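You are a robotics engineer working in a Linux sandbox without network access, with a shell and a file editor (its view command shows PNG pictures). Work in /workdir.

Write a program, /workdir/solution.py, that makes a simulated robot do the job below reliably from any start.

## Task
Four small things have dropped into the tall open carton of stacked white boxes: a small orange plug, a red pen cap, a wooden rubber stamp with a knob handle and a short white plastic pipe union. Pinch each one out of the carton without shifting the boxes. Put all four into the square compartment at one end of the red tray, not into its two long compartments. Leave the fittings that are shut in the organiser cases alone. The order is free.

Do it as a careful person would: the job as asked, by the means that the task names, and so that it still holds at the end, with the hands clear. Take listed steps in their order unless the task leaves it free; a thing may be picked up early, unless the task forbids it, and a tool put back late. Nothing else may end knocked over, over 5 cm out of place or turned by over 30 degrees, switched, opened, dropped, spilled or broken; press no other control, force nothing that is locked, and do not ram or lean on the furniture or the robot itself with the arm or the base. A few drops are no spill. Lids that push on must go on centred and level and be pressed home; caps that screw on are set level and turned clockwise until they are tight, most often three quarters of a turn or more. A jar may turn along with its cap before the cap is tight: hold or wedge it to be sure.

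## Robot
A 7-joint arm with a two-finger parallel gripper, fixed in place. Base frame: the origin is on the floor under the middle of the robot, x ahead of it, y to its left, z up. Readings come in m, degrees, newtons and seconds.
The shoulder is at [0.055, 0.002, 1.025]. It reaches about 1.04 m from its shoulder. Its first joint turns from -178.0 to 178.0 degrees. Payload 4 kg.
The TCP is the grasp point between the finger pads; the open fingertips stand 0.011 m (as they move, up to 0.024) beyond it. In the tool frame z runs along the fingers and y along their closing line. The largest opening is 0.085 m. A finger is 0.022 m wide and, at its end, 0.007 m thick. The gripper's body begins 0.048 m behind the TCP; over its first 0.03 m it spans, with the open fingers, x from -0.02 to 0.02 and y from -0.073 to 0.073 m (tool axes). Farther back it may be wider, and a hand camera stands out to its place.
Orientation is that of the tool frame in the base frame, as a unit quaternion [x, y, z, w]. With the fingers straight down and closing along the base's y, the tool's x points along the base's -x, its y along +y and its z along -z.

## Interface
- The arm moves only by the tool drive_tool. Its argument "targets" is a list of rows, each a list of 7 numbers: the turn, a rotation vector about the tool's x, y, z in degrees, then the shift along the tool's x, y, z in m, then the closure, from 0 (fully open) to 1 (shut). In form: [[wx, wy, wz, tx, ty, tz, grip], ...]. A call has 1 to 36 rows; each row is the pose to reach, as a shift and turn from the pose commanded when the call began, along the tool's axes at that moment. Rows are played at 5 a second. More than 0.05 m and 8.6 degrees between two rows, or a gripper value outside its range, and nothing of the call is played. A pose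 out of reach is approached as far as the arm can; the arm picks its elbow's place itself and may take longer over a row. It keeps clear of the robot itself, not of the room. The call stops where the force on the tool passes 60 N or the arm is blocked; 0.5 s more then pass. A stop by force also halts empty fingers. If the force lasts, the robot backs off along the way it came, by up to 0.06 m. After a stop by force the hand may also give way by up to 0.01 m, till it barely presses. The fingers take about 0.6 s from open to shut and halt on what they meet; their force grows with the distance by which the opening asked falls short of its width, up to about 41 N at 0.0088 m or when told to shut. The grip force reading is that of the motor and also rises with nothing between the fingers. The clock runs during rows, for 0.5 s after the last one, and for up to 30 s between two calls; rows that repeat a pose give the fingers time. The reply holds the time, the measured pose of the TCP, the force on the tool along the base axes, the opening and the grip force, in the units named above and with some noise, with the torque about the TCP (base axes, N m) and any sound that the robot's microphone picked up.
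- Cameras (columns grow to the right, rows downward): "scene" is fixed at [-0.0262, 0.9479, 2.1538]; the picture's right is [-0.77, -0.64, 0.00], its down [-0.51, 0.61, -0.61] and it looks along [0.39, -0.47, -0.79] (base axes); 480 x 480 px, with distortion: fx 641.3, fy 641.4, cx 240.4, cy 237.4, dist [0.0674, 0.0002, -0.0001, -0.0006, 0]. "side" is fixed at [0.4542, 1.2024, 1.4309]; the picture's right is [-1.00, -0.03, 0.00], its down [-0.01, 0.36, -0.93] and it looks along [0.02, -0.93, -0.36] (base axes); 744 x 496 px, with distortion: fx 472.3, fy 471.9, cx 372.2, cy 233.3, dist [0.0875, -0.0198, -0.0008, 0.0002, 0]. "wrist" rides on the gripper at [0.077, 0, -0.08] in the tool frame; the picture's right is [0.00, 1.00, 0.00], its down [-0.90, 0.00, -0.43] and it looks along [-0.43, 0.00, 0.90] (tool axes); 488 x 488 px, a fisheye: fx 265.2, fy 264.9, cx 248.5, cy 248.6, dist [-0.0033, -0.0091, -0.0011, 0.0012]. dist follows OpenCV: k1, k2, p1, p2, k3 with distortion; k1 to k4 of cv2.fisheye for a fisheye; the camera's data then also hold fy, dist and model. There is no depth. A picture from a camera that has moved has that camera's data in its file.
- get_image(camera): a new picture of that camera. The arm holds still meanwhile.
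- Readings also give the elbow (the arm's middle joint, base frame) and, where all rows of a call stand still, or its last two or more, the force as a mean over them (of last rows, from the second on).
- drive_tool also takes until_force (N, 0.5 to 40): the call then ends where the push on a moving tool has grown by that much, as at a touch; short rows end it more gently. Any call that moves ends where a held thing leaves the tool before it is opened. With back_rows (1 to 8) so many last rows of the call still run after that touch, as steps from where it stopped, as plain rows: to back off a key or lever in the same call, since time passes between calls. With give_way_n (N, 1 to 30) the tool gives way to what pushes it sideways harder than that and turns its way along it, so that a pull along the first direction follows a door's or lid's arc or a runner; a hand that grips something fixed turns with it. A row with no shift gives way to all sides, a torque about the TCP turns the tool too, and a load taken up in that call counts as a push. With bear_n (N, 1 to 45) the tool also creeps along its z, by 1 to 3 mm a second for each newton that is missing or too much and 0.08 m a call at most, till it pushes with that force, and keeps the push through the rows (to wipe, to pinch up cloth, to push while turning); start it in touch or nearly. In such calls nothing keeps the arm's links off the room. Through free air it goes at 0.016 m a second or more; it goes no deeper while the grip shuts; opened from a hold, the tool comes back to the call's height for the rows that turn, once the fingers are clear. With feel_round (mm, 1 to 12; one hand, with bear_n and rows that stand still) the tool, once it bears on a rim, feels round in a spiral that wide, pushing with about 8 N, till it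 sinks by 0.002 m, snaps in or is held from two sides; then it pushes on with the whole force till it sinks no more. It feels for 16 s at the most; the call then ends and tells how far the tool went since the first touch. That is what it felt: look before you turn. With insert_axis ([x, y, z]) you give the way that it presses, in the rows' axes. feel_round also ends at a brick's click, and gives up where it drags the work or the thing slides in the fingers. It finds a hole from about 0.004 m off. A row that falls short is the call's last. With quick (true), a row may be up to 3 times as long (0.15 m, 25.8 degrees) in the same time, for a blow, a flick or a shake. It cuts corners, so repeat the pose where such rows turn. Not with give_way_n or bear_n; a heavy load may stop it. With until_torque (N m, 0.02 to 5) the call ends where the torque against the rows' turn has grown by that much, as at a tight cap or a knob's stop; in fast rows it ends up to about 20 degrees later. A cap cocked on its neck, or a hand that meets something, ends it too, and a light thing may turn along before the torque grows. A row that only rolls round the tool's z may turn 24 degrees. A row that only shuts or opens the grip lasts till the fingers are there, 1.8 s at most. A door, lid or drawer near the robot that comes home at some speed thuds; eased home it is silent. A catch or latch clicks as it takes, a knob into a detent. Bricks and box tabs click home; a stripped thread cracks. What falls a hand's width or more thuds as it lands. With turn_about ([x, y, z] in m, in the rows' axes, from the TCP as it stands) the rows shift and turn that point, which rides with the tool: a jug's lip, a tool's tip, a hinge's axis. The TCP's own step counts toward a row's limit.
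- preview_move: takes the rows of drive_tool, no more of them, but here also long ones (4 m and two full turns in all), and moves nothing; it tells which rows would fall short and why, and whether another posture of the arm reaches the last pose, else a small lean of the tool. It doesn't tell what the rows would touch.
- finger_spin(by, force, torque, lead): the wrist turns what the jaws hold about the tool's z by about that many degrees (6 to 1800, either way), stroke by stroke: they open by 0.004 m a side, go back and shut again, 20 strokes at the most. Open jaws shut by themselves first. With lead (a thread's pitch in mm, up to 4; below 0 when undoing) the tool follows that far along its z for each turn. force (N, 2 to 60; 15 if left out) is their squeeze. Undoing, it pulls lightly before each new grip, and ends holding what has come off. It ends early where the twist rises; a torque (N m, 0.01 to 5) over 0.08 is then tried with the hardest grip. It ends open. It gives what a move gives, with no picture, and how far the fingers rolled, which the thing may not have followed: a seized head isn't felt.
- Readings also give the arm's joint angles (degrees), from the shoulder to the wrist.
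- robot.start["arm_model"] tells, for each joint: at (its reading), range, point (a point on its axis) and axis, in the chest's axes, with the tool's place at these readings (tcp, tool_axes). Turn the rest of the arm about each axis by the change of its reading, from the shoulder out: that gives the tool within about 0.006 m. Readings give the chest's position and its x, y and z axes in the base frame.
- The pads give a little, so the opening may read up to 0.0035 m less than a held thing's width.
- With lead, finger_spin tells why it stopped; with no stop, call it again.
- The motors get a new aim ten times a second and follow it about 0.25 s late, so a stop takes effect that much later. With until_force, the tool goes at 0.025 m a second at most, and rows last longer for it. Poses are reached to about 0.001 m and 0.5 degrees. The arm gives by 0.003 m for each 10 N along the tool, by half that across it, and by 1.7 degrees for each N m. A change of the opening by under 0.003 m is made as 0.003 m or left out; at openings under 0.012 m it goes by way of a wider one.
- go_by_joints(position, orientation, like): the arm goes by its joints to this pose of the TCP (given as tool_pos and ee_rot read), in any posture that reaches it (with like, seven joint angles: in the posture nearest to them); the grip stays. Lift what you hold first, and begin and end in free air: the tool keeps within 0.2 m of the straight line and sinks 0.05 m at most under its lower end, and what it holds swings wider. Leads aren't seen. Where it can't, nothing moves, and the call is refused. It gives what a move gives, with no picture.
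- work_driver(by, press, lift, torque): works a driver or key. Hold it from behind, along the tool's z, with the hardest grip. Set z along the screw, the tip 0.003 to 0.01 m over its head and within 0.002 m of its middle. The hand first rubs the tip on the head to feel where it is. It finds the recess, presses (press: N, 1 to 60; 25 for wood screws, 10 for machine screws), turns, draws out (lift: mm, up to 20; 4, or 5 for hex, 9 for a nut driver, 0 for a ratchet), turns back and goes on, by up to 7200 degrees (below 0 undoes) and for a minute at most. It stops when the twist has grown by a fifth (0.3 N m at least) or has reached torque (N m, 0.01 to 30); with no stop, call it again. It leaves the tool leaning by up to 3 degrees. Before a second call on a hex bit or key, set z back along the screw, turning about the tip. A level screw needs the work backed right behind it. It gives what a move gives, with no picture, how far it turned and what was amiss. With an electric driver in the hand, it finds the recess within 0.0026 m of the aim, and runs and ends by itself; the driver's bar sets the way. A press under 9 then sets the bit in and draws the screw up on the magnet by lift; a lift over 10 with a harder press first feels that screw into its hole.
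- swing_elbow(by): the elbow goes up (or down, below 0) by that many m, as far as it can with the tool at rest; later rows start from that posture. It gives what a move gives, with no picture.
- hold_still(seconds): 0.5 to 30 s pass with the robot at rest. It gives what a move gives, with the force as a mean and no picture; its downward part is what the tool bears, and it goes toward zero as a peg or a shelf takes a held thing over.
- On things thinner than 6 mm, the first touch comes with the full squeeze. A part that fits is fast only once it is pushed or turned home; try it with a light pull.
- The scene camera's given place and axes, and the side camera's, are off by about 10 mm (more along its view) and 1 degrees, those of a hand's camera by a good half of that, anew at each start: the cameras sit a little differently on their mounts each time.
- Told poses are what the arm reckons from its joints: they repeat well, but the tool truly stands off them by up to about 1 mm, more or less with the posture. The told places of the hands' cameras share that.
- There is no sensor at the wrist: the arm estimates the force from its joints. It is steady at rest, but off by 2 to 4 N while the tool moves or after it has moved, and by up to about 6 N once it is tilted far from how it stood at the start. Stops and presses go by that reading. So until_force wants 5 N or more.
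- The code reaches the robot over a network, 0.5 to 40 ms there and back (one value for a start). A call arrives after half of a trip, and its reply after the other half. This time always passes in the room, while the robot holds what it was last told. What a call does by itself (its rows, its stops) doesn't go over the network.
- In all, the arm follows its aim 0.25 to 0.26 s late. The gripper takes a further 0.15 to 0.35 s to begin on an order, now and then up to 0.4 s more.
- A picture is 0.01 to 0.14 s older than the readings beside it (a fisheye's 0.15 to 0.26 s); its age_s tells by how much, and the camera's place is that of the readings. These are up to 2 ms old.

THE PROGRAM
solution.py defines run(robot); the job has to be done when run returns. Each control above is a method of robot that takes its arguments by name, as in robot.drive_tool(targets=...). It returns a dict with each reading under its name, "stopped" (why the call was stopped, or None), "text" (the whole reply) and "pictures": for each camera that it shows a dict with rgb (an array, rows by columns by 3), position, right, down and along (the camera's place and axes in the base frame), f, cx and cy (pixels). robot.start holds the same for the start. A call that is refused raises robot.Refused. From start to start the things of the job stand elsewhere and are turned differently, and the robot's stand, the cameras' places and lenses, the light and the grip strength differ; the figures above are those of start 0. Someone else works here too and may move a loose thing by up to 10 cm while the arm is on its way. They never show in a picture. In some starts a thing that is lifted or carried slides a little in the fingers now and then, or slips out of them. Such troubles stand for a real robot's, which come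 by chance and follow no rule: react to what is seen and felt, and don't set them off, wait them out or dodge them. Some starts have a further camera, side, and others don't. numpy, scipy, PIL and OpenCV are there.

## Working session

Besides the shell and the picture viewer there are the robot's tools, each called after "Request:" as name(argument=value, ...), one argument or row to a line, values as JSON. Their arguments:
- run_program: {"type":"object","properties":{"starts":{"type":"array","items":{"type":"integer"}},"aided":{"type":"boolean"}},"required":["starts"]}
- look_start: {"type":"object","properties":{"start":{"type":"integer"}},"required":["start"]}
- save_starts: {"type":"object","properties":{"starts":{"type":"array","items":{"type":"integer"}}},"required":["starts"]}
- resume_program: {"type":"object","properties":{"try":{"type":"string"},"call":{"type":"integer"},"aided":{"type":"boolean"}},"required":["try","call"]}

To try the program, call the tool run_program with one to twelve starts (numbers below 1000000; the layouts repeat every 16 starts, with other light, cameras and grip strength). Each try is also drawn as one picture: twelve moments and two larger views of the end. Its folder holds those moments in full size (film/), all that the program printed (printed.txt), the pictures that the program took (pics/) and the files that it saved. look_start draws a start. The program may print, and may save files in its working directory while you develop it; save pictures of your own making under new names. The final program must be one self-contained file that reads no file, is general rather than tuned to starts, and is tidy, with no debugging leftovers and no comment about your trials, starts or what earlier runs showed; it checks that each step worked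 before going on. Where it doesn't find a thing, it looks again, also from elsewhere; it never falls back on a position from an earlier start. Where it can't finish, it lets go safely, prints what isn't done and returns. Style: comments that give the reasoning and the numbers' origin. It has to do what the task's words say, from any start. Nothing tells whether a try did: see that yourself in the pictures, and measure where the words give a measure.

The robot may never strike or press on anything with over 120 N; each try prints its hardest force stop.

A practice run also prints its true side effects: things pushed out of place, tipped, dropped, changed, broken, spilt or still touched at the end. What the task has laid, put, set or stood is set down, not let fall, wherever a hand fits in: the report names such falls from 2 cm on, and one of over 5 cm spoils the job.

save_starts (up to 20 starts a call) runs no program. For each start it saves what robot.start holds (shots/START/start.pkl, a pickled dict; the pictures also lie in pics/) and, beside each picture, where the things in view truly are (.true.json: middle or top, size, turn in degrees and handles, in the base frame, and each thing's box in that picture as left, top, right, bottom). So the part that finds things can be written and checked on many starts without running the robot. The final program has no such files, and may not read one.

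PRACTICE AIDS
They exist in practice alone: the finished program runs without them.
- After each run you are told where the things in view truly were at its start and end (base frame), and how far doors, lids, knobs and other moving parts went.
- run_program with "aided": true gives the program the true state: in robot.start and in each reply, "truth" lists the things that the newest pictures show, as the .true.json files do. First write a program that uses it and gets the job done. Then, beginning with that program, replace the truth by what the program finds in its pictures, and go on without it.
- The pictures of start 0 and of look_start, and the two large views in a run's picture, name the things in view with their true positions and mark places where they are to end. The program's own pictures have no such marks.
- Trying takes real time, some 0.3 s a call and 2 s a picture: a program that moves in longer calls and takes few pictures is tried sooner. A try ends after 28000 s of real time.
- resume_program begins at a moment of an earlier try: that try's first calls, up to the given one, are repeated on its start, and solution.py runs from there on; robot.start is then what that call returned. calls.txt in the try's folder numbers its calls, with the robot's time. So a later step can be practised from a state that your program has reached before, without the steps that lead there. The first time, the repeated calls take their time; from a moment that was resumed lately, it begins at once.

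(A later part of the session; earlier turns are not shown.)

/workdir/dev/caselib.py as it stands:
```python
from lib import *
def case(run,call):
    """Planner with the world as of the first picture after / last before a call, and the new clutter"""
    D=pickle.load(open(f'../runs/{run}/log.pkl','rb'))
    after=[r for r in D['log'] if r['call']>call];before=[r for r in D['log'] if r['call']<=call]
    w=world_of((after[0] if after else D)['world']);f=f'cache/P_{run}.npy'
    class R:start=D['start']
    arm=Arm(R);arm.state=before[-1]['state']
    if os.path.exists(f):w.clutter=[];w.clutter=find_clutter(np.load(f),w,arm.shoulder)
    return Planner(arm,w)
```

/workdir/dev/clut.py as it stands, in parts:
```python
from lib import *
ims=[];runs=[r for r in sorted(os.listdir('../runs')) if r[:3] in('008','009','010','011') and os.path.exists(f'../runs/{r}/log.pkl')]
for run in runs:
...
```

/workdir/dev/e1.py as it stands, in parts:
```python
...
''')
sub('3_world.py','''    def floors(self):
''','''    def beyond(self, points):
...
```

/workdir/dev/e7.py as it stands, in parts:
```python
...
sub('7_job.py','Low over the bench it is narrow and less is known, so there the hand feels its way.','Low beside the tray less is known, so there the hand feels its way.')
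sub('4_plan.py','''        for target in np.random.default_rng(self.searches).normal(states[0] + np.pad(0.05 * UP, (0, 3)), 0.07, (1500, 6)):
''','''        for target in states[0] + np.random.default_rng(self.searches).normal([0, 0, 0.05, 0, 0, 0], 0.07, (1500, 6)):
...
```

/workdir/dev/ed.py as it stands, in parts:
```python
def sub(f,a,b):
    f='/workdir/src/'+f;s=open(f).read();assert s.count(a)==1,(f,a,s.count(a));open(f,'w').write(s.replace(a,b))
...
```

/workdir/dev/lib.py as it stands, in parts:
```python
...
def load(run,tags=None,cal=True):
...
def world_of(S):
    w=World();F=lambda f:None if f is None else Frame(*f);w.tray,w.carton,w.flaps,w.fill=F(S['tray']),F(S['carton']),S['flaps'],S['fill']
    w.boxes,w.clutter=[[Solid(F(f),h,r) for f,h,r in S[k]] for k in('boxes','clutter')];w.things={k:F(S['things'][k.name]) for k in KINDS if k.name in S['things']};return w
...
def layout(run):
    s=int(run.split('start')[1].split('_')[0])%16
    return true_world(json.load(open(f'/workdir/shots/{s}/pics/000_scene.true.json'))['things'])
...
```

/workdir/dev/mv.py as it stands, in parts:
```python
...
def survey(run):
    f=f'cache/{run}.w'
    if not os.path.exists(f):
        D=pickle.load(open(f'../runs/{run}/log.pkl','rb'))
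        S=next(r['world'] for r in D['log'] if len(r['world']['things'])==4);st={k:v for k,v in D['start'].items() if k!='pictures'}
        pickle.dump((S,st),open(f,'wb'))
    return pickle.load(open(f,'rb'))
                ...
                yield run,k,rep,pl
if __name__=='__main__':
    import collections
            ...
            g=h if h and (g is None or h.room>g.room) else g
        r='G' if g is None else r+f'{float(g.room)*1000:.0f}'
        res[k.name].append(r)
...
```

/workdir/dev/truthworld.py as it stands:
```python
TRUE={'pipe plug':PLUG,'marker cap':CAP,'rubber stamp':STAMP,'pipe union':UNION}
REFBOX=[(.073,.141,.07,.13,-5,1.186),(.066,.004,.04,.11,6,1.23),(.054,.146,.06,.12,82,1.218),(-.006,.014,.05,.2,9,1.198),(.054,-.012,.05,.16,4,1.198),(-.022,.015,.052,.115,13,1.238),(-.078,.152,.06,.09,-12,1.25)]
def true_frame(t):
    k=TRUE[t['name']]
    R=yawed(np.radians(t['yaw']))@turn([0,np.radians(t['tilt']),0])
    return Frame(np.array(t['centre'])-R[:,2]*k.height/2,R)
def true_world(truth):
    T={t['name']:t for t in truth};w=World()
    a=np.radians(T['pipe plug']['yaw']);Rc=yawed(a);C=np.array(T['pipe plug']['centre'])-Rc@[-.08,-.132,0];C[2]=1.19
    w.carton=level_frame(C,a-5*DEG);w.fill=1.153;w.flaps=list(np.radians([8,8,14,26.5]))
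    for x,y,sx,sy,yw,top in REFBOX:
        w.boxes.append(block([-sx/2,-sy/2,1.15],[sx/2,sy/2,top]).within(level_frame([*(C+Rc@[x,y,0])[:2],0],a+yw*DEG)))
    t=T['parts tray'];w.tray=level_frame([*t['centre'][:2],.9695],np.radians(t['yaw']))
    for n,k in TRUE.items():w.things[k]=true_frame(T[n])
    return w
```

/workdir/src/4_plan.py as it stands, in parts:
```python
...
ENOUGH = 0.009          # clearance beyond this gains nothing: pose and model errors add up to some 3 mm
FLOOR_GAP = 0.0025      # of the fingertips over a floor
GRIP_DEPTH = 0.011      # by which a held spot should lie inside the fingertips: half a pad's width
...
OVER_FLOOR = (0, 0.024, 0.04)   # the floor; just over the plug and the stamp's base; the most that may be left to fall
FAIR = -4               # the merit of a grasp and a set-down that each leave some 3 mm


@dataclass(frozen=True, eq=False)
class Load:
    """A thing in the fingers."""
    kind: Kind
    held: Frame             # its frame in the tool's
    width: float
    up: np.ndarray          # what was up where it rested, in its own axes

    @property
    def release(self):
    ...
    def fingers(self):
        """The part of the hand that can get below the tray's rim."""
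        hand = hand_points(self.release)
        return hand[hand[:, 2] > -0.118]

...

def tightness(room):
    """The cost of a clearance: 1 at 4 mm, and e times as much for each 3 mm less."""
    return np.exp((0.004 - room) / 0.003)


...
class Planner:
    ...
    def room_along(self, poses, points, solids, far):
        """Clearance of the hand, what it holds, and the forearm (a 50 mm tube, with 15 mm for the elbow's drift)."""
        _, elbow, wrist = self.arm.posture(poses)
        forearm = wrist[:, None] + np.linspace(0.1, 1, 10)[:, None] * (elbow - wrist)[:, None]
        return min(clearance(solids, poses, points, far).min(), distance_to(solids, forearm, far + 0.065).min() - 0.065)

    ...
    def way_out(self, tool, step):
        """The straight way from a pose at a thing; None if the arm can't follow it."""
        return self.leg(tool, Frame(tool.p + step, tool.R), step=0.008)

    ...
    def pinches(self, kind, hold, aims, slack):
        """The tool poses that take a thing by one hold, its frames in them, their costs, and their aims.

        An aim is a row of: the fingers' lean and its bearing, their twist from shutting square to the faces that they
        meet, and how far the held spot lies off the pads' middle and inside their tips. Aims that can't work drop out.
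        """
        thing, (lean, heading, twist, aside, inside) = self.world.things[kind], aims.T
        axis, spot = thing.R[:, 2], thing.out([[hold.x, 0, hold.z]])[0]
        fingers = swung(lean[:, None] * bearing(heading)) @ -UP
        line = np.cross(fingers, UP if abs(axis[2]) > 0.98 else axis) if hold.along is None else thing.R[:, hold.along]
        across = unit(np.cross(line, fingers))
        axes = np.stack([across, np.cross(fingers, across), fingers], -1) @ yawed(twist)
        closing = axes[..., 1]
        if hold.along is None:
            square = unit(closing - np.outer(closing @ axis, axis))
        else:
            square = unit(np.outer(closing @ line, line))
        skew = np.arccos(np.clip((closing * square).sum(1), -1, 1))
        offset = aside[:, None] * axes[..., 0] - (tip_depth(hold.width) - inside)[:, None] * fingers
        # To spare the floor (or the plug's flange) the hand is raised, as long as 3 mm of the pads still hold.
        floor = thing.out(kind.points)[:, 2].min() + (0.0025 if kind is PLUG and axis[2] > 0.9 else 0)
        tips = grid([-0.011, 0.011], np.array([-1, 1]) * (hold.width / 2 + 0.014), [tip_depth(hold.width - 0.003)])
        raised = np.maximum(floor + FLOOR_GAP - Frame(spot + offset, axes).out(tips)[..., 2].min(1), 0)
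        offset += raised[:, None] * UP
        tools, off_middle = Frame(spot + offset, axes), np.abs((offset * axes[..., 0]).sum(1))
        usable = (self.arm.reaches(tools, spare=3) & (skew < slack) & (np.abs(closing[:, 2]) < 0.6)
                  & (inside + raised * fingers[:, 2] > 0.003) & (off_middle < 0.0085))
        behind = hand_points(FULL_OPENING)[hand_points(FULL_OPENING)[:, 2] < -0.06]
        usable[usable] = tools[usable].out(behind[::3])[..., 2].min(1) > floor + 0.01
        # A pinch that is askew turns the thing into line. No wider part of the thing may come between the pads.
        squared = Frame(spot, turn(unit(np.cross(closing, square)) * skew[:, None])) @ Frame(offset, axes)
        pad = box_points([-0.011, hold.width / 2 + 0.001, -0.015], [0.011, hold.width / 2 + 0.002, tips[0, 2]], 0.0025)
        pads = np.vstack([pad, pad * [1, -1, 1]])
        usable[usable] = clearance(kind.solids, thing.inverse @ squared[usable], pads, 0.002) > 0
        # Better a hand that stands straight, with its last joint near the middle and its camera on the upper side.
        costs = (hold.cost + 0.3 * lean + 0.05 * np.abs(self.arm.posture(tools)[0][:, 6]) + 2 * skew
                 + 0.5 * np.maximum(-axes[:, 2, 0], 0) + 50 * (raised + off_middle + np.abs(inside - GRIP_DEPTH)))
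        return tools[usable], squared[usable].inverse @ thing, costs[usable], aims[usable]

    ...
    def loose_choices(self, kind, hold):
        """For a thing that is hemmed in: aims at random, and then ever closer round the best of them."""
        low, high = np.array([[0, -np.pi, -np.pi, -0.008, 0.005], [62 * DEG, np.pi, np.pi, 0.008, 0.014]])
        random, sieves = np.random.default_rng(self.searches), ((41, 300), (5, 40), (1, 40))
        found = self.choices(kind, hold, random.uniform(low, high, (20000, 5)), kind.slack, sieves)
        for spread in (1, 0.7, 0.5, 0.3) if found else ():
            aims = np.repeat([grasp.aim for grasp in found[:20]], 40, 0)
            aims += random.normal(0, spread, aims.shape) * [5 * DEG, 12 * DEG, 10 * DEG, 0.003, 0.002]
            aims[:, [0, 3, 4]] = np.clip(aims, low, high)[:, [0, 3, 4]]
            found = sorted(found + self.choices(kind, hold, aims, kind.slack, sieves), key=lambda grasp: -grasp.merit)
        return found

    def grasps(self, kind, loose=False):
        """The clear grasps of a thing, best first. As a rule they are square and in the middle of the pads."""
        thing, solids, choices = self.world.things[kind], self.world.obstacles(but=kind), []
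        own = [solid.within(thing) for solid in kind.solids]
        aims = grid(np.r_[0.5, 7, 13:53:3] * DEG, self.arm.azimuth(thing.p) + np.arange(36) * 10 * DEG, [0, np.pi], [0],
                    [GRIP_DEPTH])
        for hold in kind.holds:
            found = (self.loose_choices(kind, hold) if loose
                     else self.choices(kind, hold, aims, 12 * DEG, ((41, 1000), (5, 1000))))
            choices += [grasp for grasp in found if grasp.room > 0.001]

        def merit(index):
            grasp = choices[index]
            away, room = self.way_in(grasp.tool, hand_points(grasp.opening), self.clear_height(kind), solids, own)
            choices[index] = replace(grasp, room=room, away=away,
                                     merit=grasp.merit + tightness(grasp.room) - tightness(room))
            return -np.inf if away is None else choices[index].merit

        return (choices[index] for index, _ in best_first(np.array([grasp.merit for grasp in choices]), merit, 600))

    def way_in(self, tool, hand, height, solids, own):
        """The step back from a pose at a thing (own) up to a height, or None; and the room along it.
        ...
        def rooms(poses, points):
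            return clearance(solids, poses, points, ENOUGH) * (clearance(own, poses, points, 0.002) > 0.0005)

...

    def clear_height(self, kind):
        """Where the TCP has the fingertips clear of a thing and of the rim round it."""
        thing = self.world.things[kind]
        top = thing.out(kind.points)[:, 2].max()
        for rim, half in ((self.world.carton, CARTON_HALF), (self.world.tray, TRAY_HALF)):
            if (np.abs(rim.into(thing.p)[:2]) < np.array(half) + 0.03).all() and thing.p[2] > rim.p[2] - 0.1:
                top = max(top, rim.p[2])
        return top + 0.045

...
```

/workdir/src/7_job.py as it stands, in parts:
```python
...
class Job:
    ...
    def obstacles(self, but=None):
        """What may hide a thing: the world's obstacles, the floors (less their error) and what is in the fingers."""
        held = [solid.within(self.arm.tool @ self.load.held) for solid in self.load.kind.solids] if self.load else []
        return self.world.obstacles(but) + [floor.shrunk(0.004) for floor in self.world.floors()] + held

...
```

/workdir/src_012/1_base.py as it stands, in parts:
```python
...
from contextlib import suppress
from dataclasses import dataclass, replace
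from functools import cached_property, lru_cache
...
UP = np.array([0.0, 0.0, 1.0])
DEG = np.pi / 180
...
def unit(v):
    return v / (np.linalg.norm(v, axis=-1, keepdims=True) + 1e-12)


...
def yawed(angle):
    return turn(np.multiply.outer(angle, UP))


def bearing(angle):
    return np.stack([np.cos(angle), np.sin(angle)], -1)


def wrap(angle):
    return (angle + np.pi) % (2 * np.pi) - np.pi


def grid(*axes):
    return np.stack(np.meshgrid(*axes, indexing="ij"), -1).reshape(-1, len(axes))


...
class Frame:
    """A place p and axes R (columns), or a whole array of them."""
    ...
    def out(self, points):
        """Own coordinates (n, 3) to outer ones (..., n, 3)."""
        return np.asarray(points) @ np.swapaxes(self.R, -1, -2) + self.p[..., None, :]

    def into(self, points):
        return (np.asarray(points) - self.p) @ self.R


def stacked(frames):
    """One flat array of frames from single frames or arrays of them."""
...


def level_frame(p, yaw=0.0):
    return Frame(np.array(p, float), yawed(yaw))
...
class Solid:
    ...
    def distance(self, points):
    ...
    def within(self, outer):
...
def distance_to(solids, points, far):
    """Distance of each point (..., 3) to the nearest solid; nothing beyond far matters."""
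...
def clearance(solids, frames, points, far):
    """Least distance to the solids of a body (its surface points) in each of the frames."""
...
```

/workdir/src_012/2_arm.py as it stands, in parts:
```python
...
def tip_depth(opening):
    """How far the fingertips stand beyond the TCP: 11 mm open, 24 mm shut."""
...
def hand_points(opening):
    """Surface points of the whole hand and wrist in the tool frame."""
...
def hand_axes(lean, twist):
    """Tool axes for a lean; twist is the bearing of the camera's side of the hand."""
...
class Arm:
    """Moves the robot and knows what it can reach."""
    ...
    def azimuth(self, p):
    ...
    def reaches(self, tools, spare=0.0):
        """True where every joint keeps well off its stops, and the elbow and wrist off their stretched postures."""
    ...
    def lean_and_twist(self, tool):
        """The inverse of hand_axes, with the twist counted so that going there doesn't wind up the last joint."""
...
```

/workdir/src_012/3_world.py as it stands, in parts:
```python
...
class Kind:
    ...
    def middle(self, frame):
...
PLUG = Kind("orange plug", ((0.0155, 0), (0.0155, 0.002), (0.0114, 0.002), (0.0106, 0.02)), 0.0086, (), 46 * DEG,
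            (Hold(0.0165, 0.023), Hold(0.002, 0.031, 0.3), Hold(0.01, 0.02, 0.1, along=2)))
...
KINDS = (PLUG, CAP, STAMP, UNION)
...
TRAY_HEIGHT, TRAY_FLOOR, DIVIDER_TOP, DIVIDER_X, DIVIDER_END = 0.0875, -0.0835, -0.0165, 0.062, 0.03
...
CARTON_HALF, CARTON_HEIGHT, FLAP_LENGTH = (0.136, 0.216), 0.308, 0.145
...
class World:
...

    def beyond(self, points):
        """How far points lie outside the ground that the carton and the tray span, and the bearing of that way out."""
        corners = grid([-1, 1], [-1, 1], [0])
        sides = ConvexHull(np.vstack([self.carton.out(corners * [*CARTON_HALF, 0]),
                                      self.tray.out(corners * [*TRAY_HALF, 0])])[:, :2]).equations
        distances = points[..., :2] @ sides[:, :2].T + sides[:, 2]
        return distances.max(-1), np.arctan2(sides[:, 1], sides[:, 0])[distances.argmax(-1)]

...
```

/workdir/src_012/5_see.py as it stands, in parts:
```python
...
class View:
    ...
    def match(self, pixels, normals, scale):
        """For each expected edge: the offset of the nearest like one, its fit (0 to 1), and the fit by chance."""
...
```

View /workdir/dev/w.png

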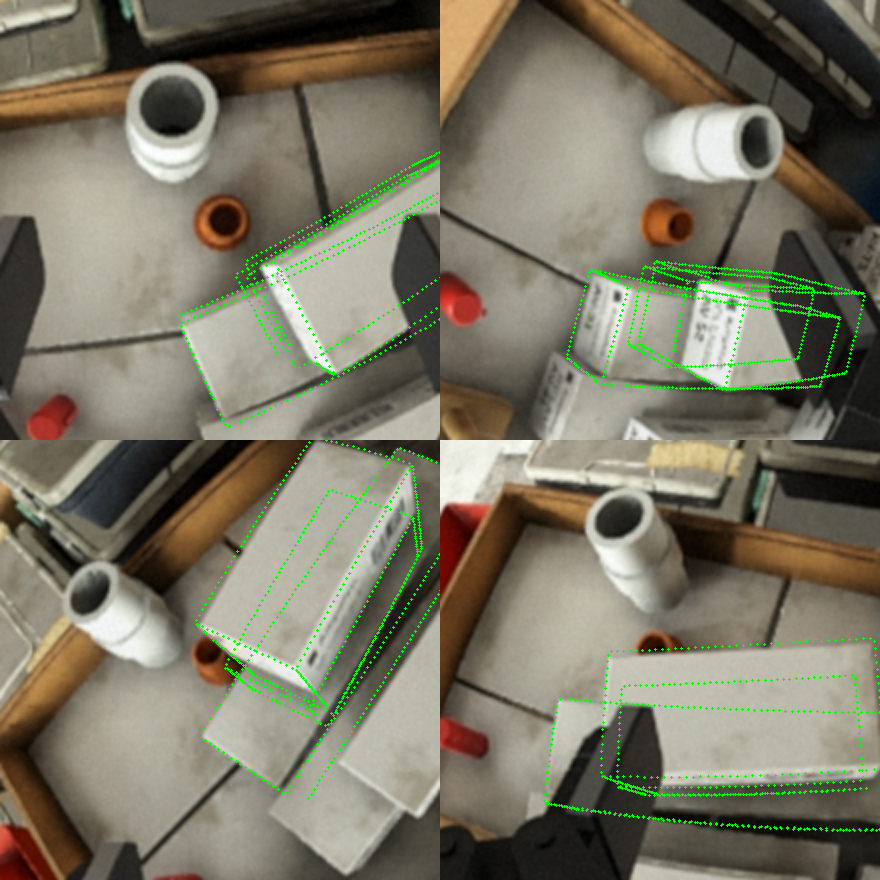

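```bash
cd /workdir; cp -r src src_013; cd dev; cat ed.py; cat > e.py <<'EOF'
from ed import *
f='4_plan.py'
sub(f,'''        An aim is a row of: the fingers' lean and its bearing, their twist from shutting square to the faces that they
        meet, and how far the held spot lies off the pads' middle and inside their tips. Aims that can't work drop out.
        """
        thing, (lean, heading, twist, aside, inside) = self.world.things[kind], aims.T
''','''        An aim is a row of: the fingers' lean and its bearing, their twist from shutting square to the faces that they
        meet, how far the held spot lies off the pads' middle and inside their tips, and how far one finger sweeps the
        thing along the floor before the other meets it. Aims that can't work drop out.
        """
        thing, (lean, heading, twist, aside, inside, sweep) = self.world.things[kind], aims.T
''')
sub(f,'''        tools, off_middle = Frame(spot + offset, axes), np.abs((offset * axes[..., 0]).sum(1))
        usable = (self.arm.reaches(tools, spare=3) & (skew < slack) & (np.abs(closing[:, 2]) < 0.6)
                  & (inside + raised * fingers[:, 2] > 0.003) & (off_middle < 0.0085))
''','''        # A thing that is pushed higher up would tip over. Wider open, the fingers are shorter.
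        sweep = sweep * (spot[2] - floor < 0.025)
        shorter = tip_depth(hold.width) - tip_depth(hold.width + 2 * np.abs(sweep))
        tools = Frame(spot + offset + sweep[:, None] * unit(closing * [1, 1, 0]), axes)
        off_middle = np.abs((offset * axes[..., 0]).sum(1))
        usable = (self.arm.reaches(tools, spare=3) & (skew < slack) & (np.abs(closing[:, 2]) < 0.6)
                  & (inside + raised * fingers[:, 2] - shorter > 0.003) & (off_middle < 0.0085))
''')
sub(f,'''+ 50 * (raised + off_middle + np.abs(inside - GRIP_DEPTH)))''','''+ 50 * (raised + off_middle + np.abs(inside - GRIP_DEPTH))
                 + 30 * np.abs(sweep))''')
sub(f,'''        low, high = np.array([[0, -np.pi, -np.pi, -0.008, 0.005], [62 * DEG, np.pi, np.pi, 0.008, 0.014]])
''','''        low, high = np.array([[0, -np.pi, -np.pi, -0.008, 0.005, -SW], [ML * DEG, np.pi, np.pi, 0.008, 0.014, SW]])
''')
sub(f,'(20000, 5)','(20000, 6)')
sub(f,'[5 * DEG, 12 * DEG, 10 * DEG, 0.003, 0.002]','[5 * DEG, 12 * DEG, 10 * DEG, 0.003, 0.002, 0.005]')
sub(f,'''aims[:, [0, 3, 4]] = np.clip(aims, low, high)[:, [0, 3, 4]]''','''aims[:, [0, 3, 4, 5]] = np.clip(aims, low, high)[:, [0, 3, 4, 5]]''')
sub(f,'''                    [GRIP_DEPTH])''','''                    [GRIP_DEPTH], [0])''')
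sub(f,'''FAIR = -4 ''','''SW,ML=0.02,62
FAIR = -4 ''')
EOF
python e.py; grep -n "def finger_knee" -A4 ../src/1_base.py ../src/2_arm.py
```

```text
def sub(f,a,b):
    f='/workdir/src/'+f;s=open(f).read();assert s.count(a)==1,(f,a,s.count(a));open(f,'w').write(s.replace(a,b))
def between(f,a,b,new):
    f='/workdir/src/'+f;s=open(f).read();i=s.index(a);j=s.index(b,i) if b else len(s);open(f,'w').write(s[:i]+new+s[j:])
../src/2_arm.py:10:def finger_knee(opening):
../src/2_arm.py-11-    """(y, z) of the joint that carries a finger. It rides on a 57.5 mm link, so the tips advance as they shut."""
../src/2_arm.py-12-    out = 0.037 - (FULL_OPENING - opening) / 2
../src/2_arm.py-13-    return np.array([0.0132 + out, -0.0775 + np.sqrt(0.0575 ** 2 - out ** 2)])
../src/2_arm.py-14-
```

```bash
cd /workdir/dev; cat > hem.py <<'EOF'
import mv,lib
from mv import *
RUNS=[r for r in sorted(os.listdir('../runs')) if r[:3] in('009','010','012','013') and os.path.exists(f'../runs/{r}/log.pkl')]
def hemmed(seed,reps,kind,runs=RUNS):
    """moved by 3..10 cm and within 12..25 mm of a box"""
    for run in runs:
        S,st=survey(run)
        class R:start=st
        arm=Arm(R);n=KINDS.index(kind);tw=layout(run)
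        for rep in range(reps):
            rng=np.random.default_rng([seed,int(run.split('start')[1]),n,rep]);w=world_of(S);pl=Planner(arm,w)
            for j,o in enumerate(KINDS[:n]):w.things[o]=w.tray@level_frame([*[(.105,.005),(.155,.045),(.13,-.045)][j],TRAY_FLOOR])
            f0=w.things.pop(kind)
            for _ in range(3000):
                f=Frame(f0.p+[*rng.uniform(.03,.1)*bearing(rng.uniform(0,2*np.pi)),0],yawed(rng.uniform(-.4,.4))@f0.R);P=f.out(kind.points)
                if (np.abs(w.carton.into(f.p)[:2])<CARTON_HALF).all() and distance_to(w.obstacles(),P,.02).min()>.007 and .008<distance_to(tw.boxes,P,.05).min()<.022:break
            else:continue
            w.things[kind]=f
            yield run,rep,pl
def best(pl,k,loose):
    g=next(iter(pl.grasps(k,loose)),None)
    return '-' if g is None else f'{float(g.room)*1000:.0f}'+(f'({g.aim[0]/DEG:.0f},{g.aim[5]*1000:.0f})' if loose else '')
if __name__=='__main__':
    k=KINDS[int(sys.argv[3])];half=int(sys.argv[4]);t0=time.time()
    for run,rep,pl in hemmed(int(sys.argv[1]),int(sys.argv[2]),k,RUNS[half::2]):
        g=next(iter(pl.grasps(k)),None)
        if g is not None and g.room>.003:print('.',end='');continue
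        r=[]
        for sw in(0,.02):
            lib.SW=sw;r.append(best(pl,k,True))
        print('\n',run,rep,layout(run).carton.into(pl.world.things[k].p)[:2].round(3),*r,flush=True,end=' ')
    print(time.time()-t0)
EOF
cat > c95c.py <<'EOF'
from caselib import *
import lib,hem
for run,i in(('013_start95',30),('010_start38',30)):
    D=pickle.load(open(f'../runs/{run}/log.pkl','rb'));pl=case(run,D['log'][i]['call']-1)
    for alone in(0,1):
        if alone:pl.world.things={PLUG:pl.world.things[PLUG]}
        for sw in(0,.02,.028):
            lib.SW=sw;t0=time.time();print(run,alone,sw,hem.best(pl,PLUG,True),round(time.time()-t0,1))
EOF
python c95c.py & python hem.py 0 2 0 0; wait
```

```text
....
 009_start34 0 [-0.038 -0.083] 9(11,0) 8(9,-4) .
 010_start33 0 [-0.026 -0.108] 8(20,0) 9(21,0) ......
 010_start48 1 [-0.021 -0.111] 9(15,0) 9(14,0) .
 012_start42 1 [-0.026 -0.107] 9(16,0) 9(17,0) .........
 013_start92 1 [-0.043 -0.089] 9(18,0) 9(18,-1) 18.02566432952881
013_start95 0 0 - 0.7
013_start95 0 0.02 - 1.8
013_start95 0 0.028 - 1.8
013_start95 1 0 - 0.7
013_start95 1 0.02 - 1.7
013_start95 1 0.028 - 2.0
010_start38 0 0 4(21,0) 0.8
010_start38 0 0.02 3(54,-6) 2.4
010_start38 0 0.028 2(55,-3) 2.4
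010_start38 1 0 4(21,0) 0.8
010_start38 1 0.02 3(54,-6) 2.1
010_start38 1 0.028 2(55,-3) 2.2
```

```bash
cd /workdir/dev; cat > c95d.py <<'EOF'
from caselib import *
import lib,hem
def search(pl,kind,hold,sw,ml=70,seed=0,play=.01):
    w=pl.world;thing=w.things[kind];solids=[s for s in w.obstacles(but=kind) if s.distance(thing.p)<.3];rng=np.random.default_rng(seed)
    low, high = np.array([[0, -np.pi, -np.pi, -0.008, 0.005, -sw], [ml * DEG, np.pi, np.pi, 0.008, 0.014, sw]])
    aims=rng.uniform(low,high,(60000,6));pool=[]
    for it in range(14):
        tools,held,costs,aims=pl.pinches(kind,hold,aims,kind.slack)
        x, y, z = np.moveaxis((tools.inverse @ thing).out(kind.points), -1, 0)
        between = (np.abs(x) < 0.012) & (z < tip_depth(hold.width))
        spans = np.maximum(np.ceil((np.abs(y) * between).max(1, initial=0) * 1000 - 0.5) / 500, hold.width);rooms=np.full(len(aims),-1.)
        for s in np.unique(spans[spans<.08]):
            m=spans==s;rooms[m]=clearance(solids,tools[m],hand_points(min(s+play,.085))[::1 if it>5 else 4],.02)
        if it==6:pool=[]
        pool=sorted(pool+list(zip(rooms,map(tuple,aims),spans)),reverse=True)[:40]
        aims=np.repeat([p[1] for p in pool],30,0);aims=aims+rng.normal(0,.85**it,aims.shape)*[5 * DEG, 12 * DEG, 10 * DEG, 0.003, 0.002, 0.005];aims[:, [0, 3, 4, 5]] = np.clip(aims, low, high)[:, [0, 3, 4, 5]]
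    r,a,s=pool[0];az=pl.arm.azimuth(thing.p)
    return 'room %.1f lean %.0f head %.0f twist %.0f aside %.0f inside %.0f sweep %.0f span %.0f'%(r*1000,a[0]/DEG,wrap(a[1]-az)/DEG,wrap(a[2])/DEG,a[3]*1000,a[4]*1000,a[5]*1000,s*1000)
if __name__=='__main__':
  for run,i in(('013_start95',30),('010_start38',30))[int(sys.argv[1])::2]:
    D=pickle.load(open(f'../runs/{run}/log.pkl','rb'));pl=case(run,D['log'][i]['call']-1);pl.world.things={PLUG:pl.world.things[PLUG]}
    for true in(0,1):
        if true:pl.world.boxes=layout(run).boxes
        for sw in(0,.015,.028):
            for seed in(0,1):
                t0=time.time();print(run,true,sw,search(pl,PLUG,PLUG.holds[0],sw,seed=seed),round(time.time()-t0,1))
EOF
python c95d.py 0 > a.txt & python c95d.py 1 > b.txt; wait; cat a.txt b.txt
```

```text
013_start95 0 0 room -1.7 lean 63 head -64 twist -20 aside 6 inside 5 sweep 0 span 24 1.6
013_start95 0 0 room -1.7 lean 63 head -64 twist -19 aside 8 inside 5 sweep 0 span 24 1.5
013_start95 0 0.015 room 0.3 lean 62 head -65 twist -18 aside 8 inside 5 sweep -10 span 40 1.5
013_start95 0 0.015 room 0.3 lean 63 head -65 twist -18 aside 7 inside 6 sweep -9 span 38 1.5
013_start95 0 0.028 room 0.4 lean 63 head -64 twist -18 aside 8 inside 5 sweep -9 span 38 1.6
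013_start95 0 0.028 room 0.3 lean 63 head -65 twist -18 aside 5 inside 6 sweep -9 span 36 1.6
013_start95 1 0 room -0.1 lean 48 head -57 twist -20 aside 8 inside 5 sweep 0 span 23 1.7
013_start95 1 0 room -0.1 lean 48 head -58 twist -20 aside 8 inside 5 sweep 0 span 23 1.7
013_start95 1 0.015 room 1.7 lean 52 head -57 twist -21 aside 6 inside 6 sweep -6 span 30 1.3
013_start95 1 0.015 room 1.9 lean 49 head -57 twist -23 aside 7 inside 5 sweep -3 span 26 1.3
013_start95 1 0.028 room 1.8 lean 51 head -58 twist -23 aside 6 inside 6 sweep -3 span 24 1.3
013_start95 1 0.028 room 1.7 lean 49 head -56 twist -21 aside 8 inside 5 sweep -7 span 34 1.3
010_start38 0 0 room 2.1 lean 58 head -64 twist -19 aside 8 inside 5 sweep 0 span 24 2.0
010_start38 0 0 room 5.5 lean 21 head -18 twist -68 aside 8 inside 6 sweep 0 span 24 1.3
010_start38 0 0.015 room 4.2 lean 56 head -68 twist -21 aside 6 inside 6 sweep -6 span 32 1.6
010_start38 0 0.015 room 4.2 lean 56 head -66 twist -21 aside 7 inside 5 sweep -4 span 28 1.7
010_start38 0 0.028 room 4.2 lean 55 head -66 twist -19 aside 8 inside 5 sweep -9 span 38 1.8
010_start38 0 0.028 room 4.2 lean 55 head -65 twist -20 aside 7 inside 6 sweep -8 span 36 1.7
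010_start38 1 0 room 5.4 lean 55 head -72 twist -9 aside 7 inside 5 sweep 0 span 23 1.8
010_start38 1 0 room 5.5 lean 56 head -72 twist -8 aside 8 inside 5 sweep 0 span 23 1.7
010_start38 1 0.015 room 6.8 lean 52 head -68 twist -4 aside 2 inside 8 sweep -15 span 50 1.6
010_start38 1 0.015 room 6.8 lean 53 head -70 twist -5 aside 4 inside 5 sweep -7 span 34 1.5
010_start38 1 0.028 room 6.8 lean 54 head -70 twist -5 aside 5 inside 5 sweep -8 span 36 1.7
010_start38 1 0.028 room 6.8 lean 53 head -69 twist -5 aside 6 inside 6 sweep -11 span 42 1.6
```

```bash
cd /workdir/dev; cat moves.py | head -30; ls ../runs | tr '\n' ' '; cat > mv2.py <<'EOF'
from lib import *
import re
names={k.name:k for k in KINDS}
for run in sorted(os.listdir('../runs')):
    if not os.path.exists(f'../runs/{run}/log.txt') or run[:3]<'006':continue
    tw=layout(run);c=tw.carton;done=set();out=[];picked=set();cur=None
    for l in open(f'../runs/{run}/log.txt'):
        m=re.match(r'\s+settle (.*?) \d+v \[(.*?)\] up (\S+) moved \S+ fit (\S+)',l)
        if ' pinch' in l and cur:picked.add(cur)
        p=re.match(r'\s+pick (.*?) lean',l)
        if p:cur=p[1]
        if m and float(m[4])>.42 and m[1] not in picked and m[1] not in done:
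            k=names[m[1]];x=np.array(m[2].split(),float);t=k.middle(tw.things[k])
            if .015<np.linalg.norm(x-t)<.15:
                done.add(m[1]);P=Frame(x-[0,0,k.height/2],tw.things[k].R).out(k.points)
                out.append(f'{k.name[-5:]} {c.into(t)[:2].round(3)}->{c.into(x)[:2].round(3)} d{np.linalg.norm(x-t)*1000:.0f} gap box {distance_to(tw.boxes,P,.1).min()*1000:.0f} all {distance_to(tw.obstacles(but=k),P,.1).min()*1000:.0f}')
    print(run,*out) if out else print('.',end='')
EOF
python mv2.py
```

```text
from lib import *
for run in sorted(os.listdir('../runs')):
    if run[:3] not in('006','007','009','010') or not os.path.exists(f'../runs/{run}/log.pkl'):continue
    try:D=pickle.load(open(f'../runs/{run}/log.pkl','rb'))
    except Exception as e:continue
    last={};held=set();out=[]
    for r in D['log']:
        S=r.get('world')
        if not S:continue
        if S['load']:held.add(S['load'][0])
        for n,f in S['things'].items():
            k=[k for k in KINDS if k.name==n][0];m=k.middle(Frame(*f))
            if n in last and n not in held and np.linalg.norm(m-last[n])>.015 and m[2]>1.1:
                w=world_of(S);gap=clearance(w.obstacles(but=k),stacked([Frame(*f)]),k.points,.1)[0]
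                out.append(f'{n} {np.linalg.norm(m-last[n]):.3f} gap {gap:.3f} up {f[1][2,2]:.2f}')
            last[n]=m
    print(run,out)
002_start0 003_start0 003_start10 003_start3 003_start5 003_start6 003_start9 004_start0 004_start3 005_start1 005_start2 005_start4 005_start5 005_start6 005_start7 005_start8 005_start9 006_start0 006_start10 006_start11 006_start5 007_start17 007_start18 007_start19 007_start20 007_start22 007_start23 007_start24 007_start25 008_start12 008_start13 008_start14 008_start15 008_start18 008_start20 009_start28 009_start29 009_start30 009_start31 009_start34 009_start36 010_start33 010_start35 010_start37 010_start38 010_start39 010_start40 010_start48 011_start64 011_start65 011_start66 011_start69 011_start70 011_start73 011_start77 012_start41 012_start42 012_start43 012_start44 012_start45 012_start46 012_start47 013_start81 013_start83 013_start85 013_start87 013_start92 013_start95 ..006_start11 n cap [ 0.035 -0.164]->[-0.073 -0.14 ] d112 gap box 74 all -6
..........008_start13 union [-0.106 -0.059]->[-0.061 -0.143] d95 gap box 54 all -1
.......009_start31 union [-0.103 -0.079]->[-0.052 -0.123] d68 gap box 34 all -8
..010_start33  plug [-0.068 -0.138]->[-0.055 -0.074] d66 gap box 19 all 13
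..010_start38  plug [-0.068 -0.138]->[-0.048 -0.072] d70 gap box 13 all 13
.....011_start66  plug [-0.068 -0.138]->[-0.085 -0.06 ] d80 gap box 40 all 32
...011_start77  plug [-0.068 -0.138]->[-0.042 -0.098] d48 gap box 21 all 21
012_start41  plug [-0.068 -0.138]->[-0.059 -0.063] d76 gap box 17 all 17
.012_start43 union [-0.102 -0.057]->[-0.047 -0.13 ] d91 gap box 35 all -7
.........013_start95  plug [-0.068 -0.138]->[-0.057 -0.058] d81 gap box 13 all 13
```

```bash
cd /workdir/dev; cat > map1.py <<'EOF'
from caselib import *
import hem,mv
# generic: maximise room for a hand whose given point (tool frame) is at a spot
def opt(pl,solids,make,low,high,sig,seed=0,n=6000,iters=10):
    rng=np.random.default_rng(seed);aims=rng.uniform(low,high,(n,len(low)));pool=[]
    for it in range(iters):
        tools,hand,ok=make(aims);ok&=pl.arm.reaches(tools,spare=3);aims=aims[ok];tools=tools[ok]
        rooms=clearance(solids,tools,hand[::1 if it>5 else 5],.02)
        if it==6:pool=[]
        pool=sorted(pool+list(zip(rooms,map(tuple,aims))),reverse=True);seen={};keep=[]
        for p in pool:
            key=(p[1][0]//.25,p[1][2]%(2*np.pi)//.6);seen[key]=seen.get(key,0)+1
            if seen[key]<=3:keep.append(p)
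        pool=keep[:24 if it<5 else 9]
        aims=np.repeat([p[1] for p in pool],25,0);aims=np.clip(aims+rng.normal(0,.8**it,aims.shape)*sig,low,high)
    return pool[0]
def modes(pl):
    w=pl.world;f=w.things[PLUG];solids=[s for s in w.obstacles(but=PLUG) if s.distance(f.p)<.3];az=pl.arm.azimuth(f.p);out=[]
    def pinch(play):
        hand=hand_points(.023+play)
        def make(a):
            R=hand_axes(a[:,:1]*bearing(a[:,1]),a[:,2]);p=f.p+.0165*UP+a[:,3:4]*R[...,0]-(tip_depth(.023)-a[:,4:5])*R[...,2];T=Frame(p,R)
            return T,hand,(np.abs(R[:,2,1])<.6)&(T.out(hand[:200:2])[...,2].min(1)>f.p[2]+.002)
        return make
    def drag(opening):
        hand=hand_points(opening);tips=grid([-.011,.011],[-opening/2-.0075,opening/2+.0075],[tip_depth(opening)])
        def make(a):
            R=hand_axes(a[:,:1]*bearing(a[:,1]),a[:,2]);c=tips@np.swapaxes(R,1,2);wt=np.exp(-(c[...,2]-c[...,2].min(1,keepdims=True))/.002);low=(c*wt[...,None]).sum(1)/wt.sum(1)[:,None]
            return Frame(f.p+.016*UP-low,R),hand,np.ones(len(a),bool)
        return make
    sig=np.array([5*DEG,12*DEG,12*DEG,.003,.002])
    for make,aside,inside in((pinch(.01),.008,.005),(pinch(.006),.011,.002),(drag(0.),0,0),(drag(.085),0,0)):
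        r,a=opt(pl,solids,make,np.array([0,az-1.7,az-3,-aside,inside]),np.array([62*DEG,az+1.7,az+3,aside,.014]),sig)
        out.append((r,a[0],a[1]-az,a[2]-az))
    return out
if __name__=='__main__':
    run=sys.argv[1];S,st=mv.survey(run)
    class R:start=st
    arm=Arm(R);w=world_of(S);pl=Planner(arm,w);tw=layout(run);c=tw.carton;f0=tw.things[PLUG];w.things={}
    print(run,'shoulder',c.into(arm.shoulder).round(2))
    for y in np.arange(-.035,-.1,-.012):
        row=[]
        for x in np.arange(-.1,-.035,.012):
            f=Frame(c.out([[x,y,-.037]])[0],f0.R);w.things[PLUG]=f
            if distance_to(tw.boxes,f.out(PLUG.points),.05).min()<.008:row.append(' '*15);continue
            row.append(('*' if np.linalg.norm(f.p-f0.p)<.1 else ' ')+'%2.0f/%2.0f/%2.0f/%2.0f'%tuple(m[0]*1000 for m in modes(pl))+'   ')
        print('%.3f'%y,*[r[:15].ljust(15) for r in row],flush=True)
EOF
python - <<'EOF'
import sys;sys.path.insert(0,'.')
from lib import *
for s in range(16):
    tw=layout(f'start{s}');print(s,tw.carton.into(np.array([.055,0,1.025]))[:2].round(2),end='; ')
EOF
echo; python map1.py 013_start95 > a.txt & python map1.py 010_start38 > b.txt; wait; cat a.txt b.txt
```

```text
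0 [ 0.6  -0.19]; 1 [ 0.61 -0.29]; 2 [ 0.54 -0.24]; 3 [ 0.61 -0.29]; 4 [ 0.65 -0.19]; 5 [-0.18 -0.71]; 6 [ 0.6  -0.24]; 7 [-0.13 -0.76]; 8 [ 0.55 -0.25]; 9 [ 0.56 -0.27]; 10 [ 0.6  -0.24]; 11 [ 0.61 -0.29]; 12 [ 0.59 -0.28]; 13 [ 0.6  -0.24]; 14 [ 0.55 -0.25]; 15 [ 0.65 -0.19]; 
013_start95 shoulder [ 0.65 -0.18 -0.17]
-0.035  12/15/20/20     14/16/20/20      9/10/20/20      5/ 6/12/16                                   
-0.047 *18/20/20/20    *20/20/20/20    *15/15/20/20    *11/11/20/20                                   
-0.059 *20/20/20/20    *20/20/20/20    *20/20/20/20    *16/18/20/20    * 8/11/16/15                   
-0.071 *20/20/20/20    *20/20/20/20    *20/20/20/20    *20/20/20/20    *14/17/20/18    * 7/10/12/14   
-0.083 *20/20/20/20    *20/20/20/20    *20/20/20/20    *20/20/20/20    *20/20/20/20    *19/19/18/17   
-0.095 *20/20/20/20    *20/20/20/20    *20/20/20/20    *20/20/20/20    *20/20/20/20    *20/20/20/20   
010_start38 shoulder [ 0.6  -0.24 -0.17]
-0.035  19/20/20/20     20/20/20/20     17/18/20/20     13/15/17/15                                   
-0.047 *20/20/20/20    *20/20/20/20    *20/20/20/20    *19/20/20/20                                   
-0.059 *20/20/20/20    *20/20/20/20    *20/20/20/20    *20/20/20/20    *13/16/15/13                   
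-0.071 *20/20/20/20    *20/20/20/20    *20/20/20/20    *20/20/20/20    *20/20/20/16    *11/14/14/13   
-0.083 *20/20/20/20    *20/20/20/20    *20/20/20/20    *20/20/20/20    *20/20/20/20    *19/20/19/19   
-0.095 *20/20/20/20    *20/20/20/20    *20/20/20/20    *20/20/20/20    *20/20/20/20    *20/20/20/20   
```

```bash
cd /workdir/dev; cat > c95e.py <<'EOF'
from map1 import *
run='013_start95';D=pickle.load(open(f'../runs/{run}/log.pkl','rb'));pl=case(run,D['log'][30]['call']-1);pl.world.things={PLUG:pl.world.things[PLUG]}
for m in modes(pl):print('room %.1f lean %.0f head %.0f twist %.0f'%(m[0]*1000,*np.degrees(m[1:])))
f=pl.world.things[PLUG];print(f.p,f.R,len(pl.world.boxes))
S,st=mv.survey(run);print(len(S['boxes']))
EOF
python c95e.py
```

```text
room 10.8 lean 37 head -46 twist 39
room 13.1 lean 37 head -44 twist 41
room 19.6 lean 62 head -59 twist 17
room 17.7 lean 62 head -60 twist 25
[0.6792 0.3548 1.1515] [[ 1.     -0.0099  0.    ]
 [ 0.0099  1.      0.    ]
 [ 0.      0.      1.    ]] 24
24
```

```bash
cd /workdir/dev; sed -i 's/(T.out(hand\[:200:2\])\[...,2\].min(1)>f.p\[2\]+.002)/(T.out(hand[hand[:,2]>0])[...,2].min(1)>f.p[2]+.002)/' map1.py; python c95e.py;  python map1.py 013_start95 > a.txt & python map1.py 010_start38 > b.txt; wait; cat a.txt b.txt
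```

```text
room -0.2 lean 55 head -55 twist -25
room 12.4 lean 36 head -43 twist 40
room 19.6 lean 62 head -59 twist 17
room 17.7 lean 62 head -60 twist 25
[0.6792 0.3548 1.1515] [[ 1.     -0.0099  0.    ]
 [ 0.0099  1.      0.    ]
 [ 0.      0.      1.    ]] 24
24
013_start95 shoulder [ 0.65 -0.18 -0.17]
-0.035   8/13/20/20      3/17/20/20     -1/11/20/20     -3/ 7/12/16                                   
-0.047 *11/16/20/20    * 9/20/20/20    * 8/18/20/20    * 2/13/20/20                                   
-0.059 *14/17/20/20    *15/18/20/20    *15/20/20/20    * 7/18/20/20    *-3/11/16/15                   
-0.071 *15/20/20/20    *20/20/20/20    *19/20/20/20    *12/20/20/20    * 4/17/20/18    *-1/11/12/14   
-0.083 *18/20/20/20    *20/20/20/20    *20/20/20/20    *20/20/20/20    *12/20/20/20    *10/20/18/17   
-0.095 *19/20/20/20    *20/20/20/20    *20/20/20/20    *20/20/20/20    *20/20/20/20    *20/20/20/20   
010_start38 shoulder [ 0.6  -0.24 -0.17]
-0.035   6/16/20/20      9/20/20/20      5/17/20/20      3/13/17/15                                   
-0.047 *14/20/20/20    *12/20/20/20    *11/20/20/20    * 7/19/20/20                                   
-0.059 *17/20/20/20    *20/20/20/20    *15/20/20/20    *14/20/20/20    * 6/14/15/13                   
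-0.071 *18/20/20/20    *18/20/20/20    *19/20/20/20    *19/20/20/20    *12/20/20/16    * 5/14/14/13   
-0.083 *20/20/20/20    *20/20/20/20    *20/20/20/20    *20/20/20/20    *19/20/20/20    *15/20/19/19   
-0.095 *20/20/20/20    *20/20/20/20    *20/20/20/20    *20/20/20/20    *20/20/20/20    *20/20/20/20   
```

```bash
cd /workdir; cp src_013/* src/; cd dev; cat > e.py <<'EOF'
from ed import *
f='4_plan.py'
sub(f,'''def tightness(room):''','''@dataclass(frozen=True, eq=False)
class Rake(Move):
    """The fingers reach over a thing, to draw it toward the hand with their underside."""
    away: np.ndarray
    pull: np.ndarray
    opening = 0.008         # so that a round thing beds between the two


def tightness(room):''')
sub(f,'''    def clear_height(self, kind):''','''    def room_to_pinch(self, kind, loose=False):
        return next((grasp.room for grasp in self.grasps(kind, loose)), 0)

    def rakes(self, kind):
        """Tool poses with the fingers 3 mm off a thing's far edge and 7 mm lower, roomiest first.

        From a lean of 40 degrees on they bear down on that edge enough to keep the plug from tipping.
        """
        thing, hand, gap = self.world.things[kind], hand_points(Rake.opening), 0.003
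        points, middle = thing.out(kind.points), kind.middle(thing)
        lean, heading = grid(np.arange(40, 61, 5) * DEG, np.arange(72) * 5 * DEG).T
        axes = hand_axes(lean[:, None] * bearing(heading), heading)
        x, y, z = np.moveaxis((points - middle) @ axes, -1, 0)
        edge = np.arange(len(axes)), np.where(np.abs(y) < 0.012, x, -1).argmax(1)
        tip = z[edge] + (0.007 + gap * np.sin(lean)) / np.cos(lean)
        tools = Frame(middle, axes) @ level_frame(np.c_[x[edge] + gap + 0.011, 0 * tip, tip - tip_depth(Rake.opening)])
        tools = tools[self.arm.reaches(tools, spare=3)]
        tools = tools[tools.out(hand)[..., 2].min(1) > points[:, 2].min() + FLOOR_GAP]
        rooms = clearance(self.world.obstacles(but=kind), tools, hand, 2 * ENOUGH)
        return tools[np.argsort(-rooms)[:(rooms > TIGHT).sum()]]

    def rake(self, kind):
        """For a low thing that is hemmed in, a rake that draws it to where it can be pinched; else None."""
        thing, hand, solids = self.world.things[kind], hand_points(Rake.opening), self.world.obstacles(but=kind)
        would_tip = kind is not PLUG and abs(thing.R[2, 2]) > 0.9
        if would_tip or any(self.room_to_pinch(kind, loose) > TIGHT for loose in (False, True)):
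            return None
        best, own = None, [solid.within(thing) for solid in kind.solids]
        free = min(clearance(solids, stacked([thing]), kind.points, ENOUGH)[0] - 0.001, 0.004)
        for tool in self.rakes(kind)[:24]:
            away, room = self.way_in(tool, hand, self.clear_height(kind), solids, own)
            for pull in np.outer([0.025, 0.04, 0.055], -unit(tool.R[:, 2] * [1, 1, 0])):
                way = None if away is None else self.way_out(tool, pull)
                out = None if way is None else self.way_out(way[-1], away)
                if out is None or clearance(solids, way @ tool.inverse @ thing, kind.points, ENOUGH).min() < free:
                    break
                room = min(room, self.room_along(stacked([way, out]), hand, solids, ENOUGH))
                if room < TIGHT or best and -tightness(room) < best.merit:
                    break
                then = Planner(self.arm, self.world.with_thing(kind, level_frame(pull) @ thing)).room_to_pinch(kind)
                merit = -tightness(room) - tightness(then) - 5 * np.linalg.norm(pull)
                if then > TIGHT and (best is None or merit > best.merit):
                    best = Rake(tool, room, merit, away, pull)
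        return best

    def clear_height(self, kind):''')
sub(f,'''FLOOR_GAP = 0.0025 ''','''TIGHT = 0.003           # less than this may end in a touch
FLOOR_GAP = 0.0025 ''')
sub('3_world.py','''    def beyond(self, points):''','''    def with_thing(self, kind, frame):
        """The world as it would be with one thing elsewhere."""
        other = copy(self)
        other.things = {**self.things, kind: frame}
        return other

    def beyond(self, points):''')
sub('1_base.py','from dataclasses import','from copy import copy\nfrom dataclasses import')
EOF
python e.py; cat > rk.py <<'EOF'
from caselib import *
import mv
def show(pl,k=PLUG):
    t0=time.time();r=pl.rake(k);t=time.time()-t0
    if r is None:return 'none(%.0f/%.0f)'%(pl.room_to_pinch(k)*1000,pl.room_to_pinch(k,True)*1000)
    l,_=pl.arm.lean_and_twist(r.tool)
    return 'r%.0f l%.0f p%.0f m%.1f %.0fs'%(r.room*1000,np.linalg.norm(l)/DEG,np.linalg.norm(r.pull)*1000,r.merit,t)
if __name__=='__main__':
    run=sys.argv[1]
    D=pickle.load(open(f'../runs/{run}/log.pkl','rb'));pl=case(run,D['log'][30]['call']-1);print(show(pl))
    w=pl.world;tw=layout(run);c=tw.carton;f0=tw.things[PLUG];w.things={}
    for y in np.arange(-.035,-.1,-.012):
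        row=[]
        for x in np.arange(-.088,-.035,.012):
            f=Frame(c.out([[x,y,-.037]])[0],f0.R);w.things[PLUG]=f
            row.append('' if distance_to(tw.boxes,f.out(PLUG.points),.05).min()<.008 else show(pl))
        print('%.3f'%y,*[r.ljust(22) for r in row],flush=True)
EOF
python rk.py 013_start95 > a.txt 2>&1 & python rk.py 010_start38 > b.txt 2>&1; wait; cat a.txt b.txt
```

```text
none(0/0)
-0.035 none(0/0)              none(0/0)              none(0/0)                                                           
-0.047 none(0/6)              none(0/6)              none(0/0)                                                           
-0.059 none(4/7)              none(0/8)              none(0/3)              none(0/0)                                    
-0.071 none(7/9)              none(0/8)              none(0/5)              none(0/4)              none(0/0)             
-0.083 none(9/9)              none(5/9)              none(4/7)              none(3/5)              none(0/4)             
-0.095 none(9/9)              none(8/8)              none(4/9)              none(7/8)              none(0/9)             
none(0/0)
-0.035 none(0/4)              none(0/4)              none(0/0)                                                           
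-0.047 none(4/6)              none(0/5)              none(0/0)                                                           
-0.059 none(5/8)              none(2/7)              none(0/3)              none(0/0)                                    
-0.071 none(9/9)              none(5/9)              none(0/5)              none(0/5)              none(0/0)             
-0.083 none(9/9)              none(9/9)              none(4/9)              none(4/5)              none(0/8)             
-0.095 none(9/9)              none(9/8)              none(9/9)              none(7/8)              none(0/9)             
```

```bash
cd /workdir/dev; cat > rk2.py <<'EOF'
from caselib import *
run='013_start95'
D=pickle.load(open(f'../runs/{run}/log.pkl','rb'));pl=case(run,D['log'][30]['call']-1);w=pl.world;w.things={PLUG:w.things[PLUG]};kind=PLUG
thing, hand, gap = w.things[kind], hand_points(Rake.opening), 0.003;az=pl.arm.azimuth(thing.p)
points, middle = thing.out(kind.points), kind.middle(thing)
for lean in np.arange(30,66,5)*DEG:
  row=[]
  for h in np.arange(-75,-20,5)*DEG:
    best=[]
    for tw in(0,):
        axes = hand_axes(lean * bearing(az+h), az+h+tw)
        x, y, z = ((points - middle) @ axes).T;e=np.where(np.abs(y) < 0.012, x, -1).argmax()
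        tip = z[e] + (0.007 + gap * np.sin(lean)) / np.cos(lean)
        t=Frame(middle, axes) @ level_frame([x[e] + gap + 0.011, 0 * tip, tip - tip_depth(Rake.opening)])
        row.append(('%4.0f'%(1000*clearance(w.obstacles(but=kind),stacked([t]),hand,.02)[0]))+(' ' if pl.arm.reaches(t,3) else 'R')+(' ' if t.out(hand)[:,2].min()>w.fill+.0025 else 'F'))
  print(round(lean/DEG),*row)
print(len(pl.rakes(PLUG)))
EOF
python rk2.py
```

```text
30   -8R   -10R   -11R   -11R   -10R   -10R   -14R   -12R   -13R   -13R   -14R 
35   -5R    -8R   -10R   -10R   -10R   -10R   -10R   -13R   -12    -14    -15  
40   -3R    -5R    -8R    -9R   -10R   -10R   -11    -11    -14    -13    -15  
45   -1R    -3R    -5R    -7R    -9R   -10    -10    -13    -13    -14    -15  
50    1R    -1R    -3R    -6R    -7     -9    -10    -10    -14    -13    -14  
55    1R     0R    -2R    -4     -7     -8     -9    -10    -12    -14    -14  
60   -1R    -2R    -4     -4     -6     -7     -9    -10    -10    -14    -15  
65   -4R    -6R    -6     -6     -7     -7     -9    -10    -11    -13    -15  
0
```

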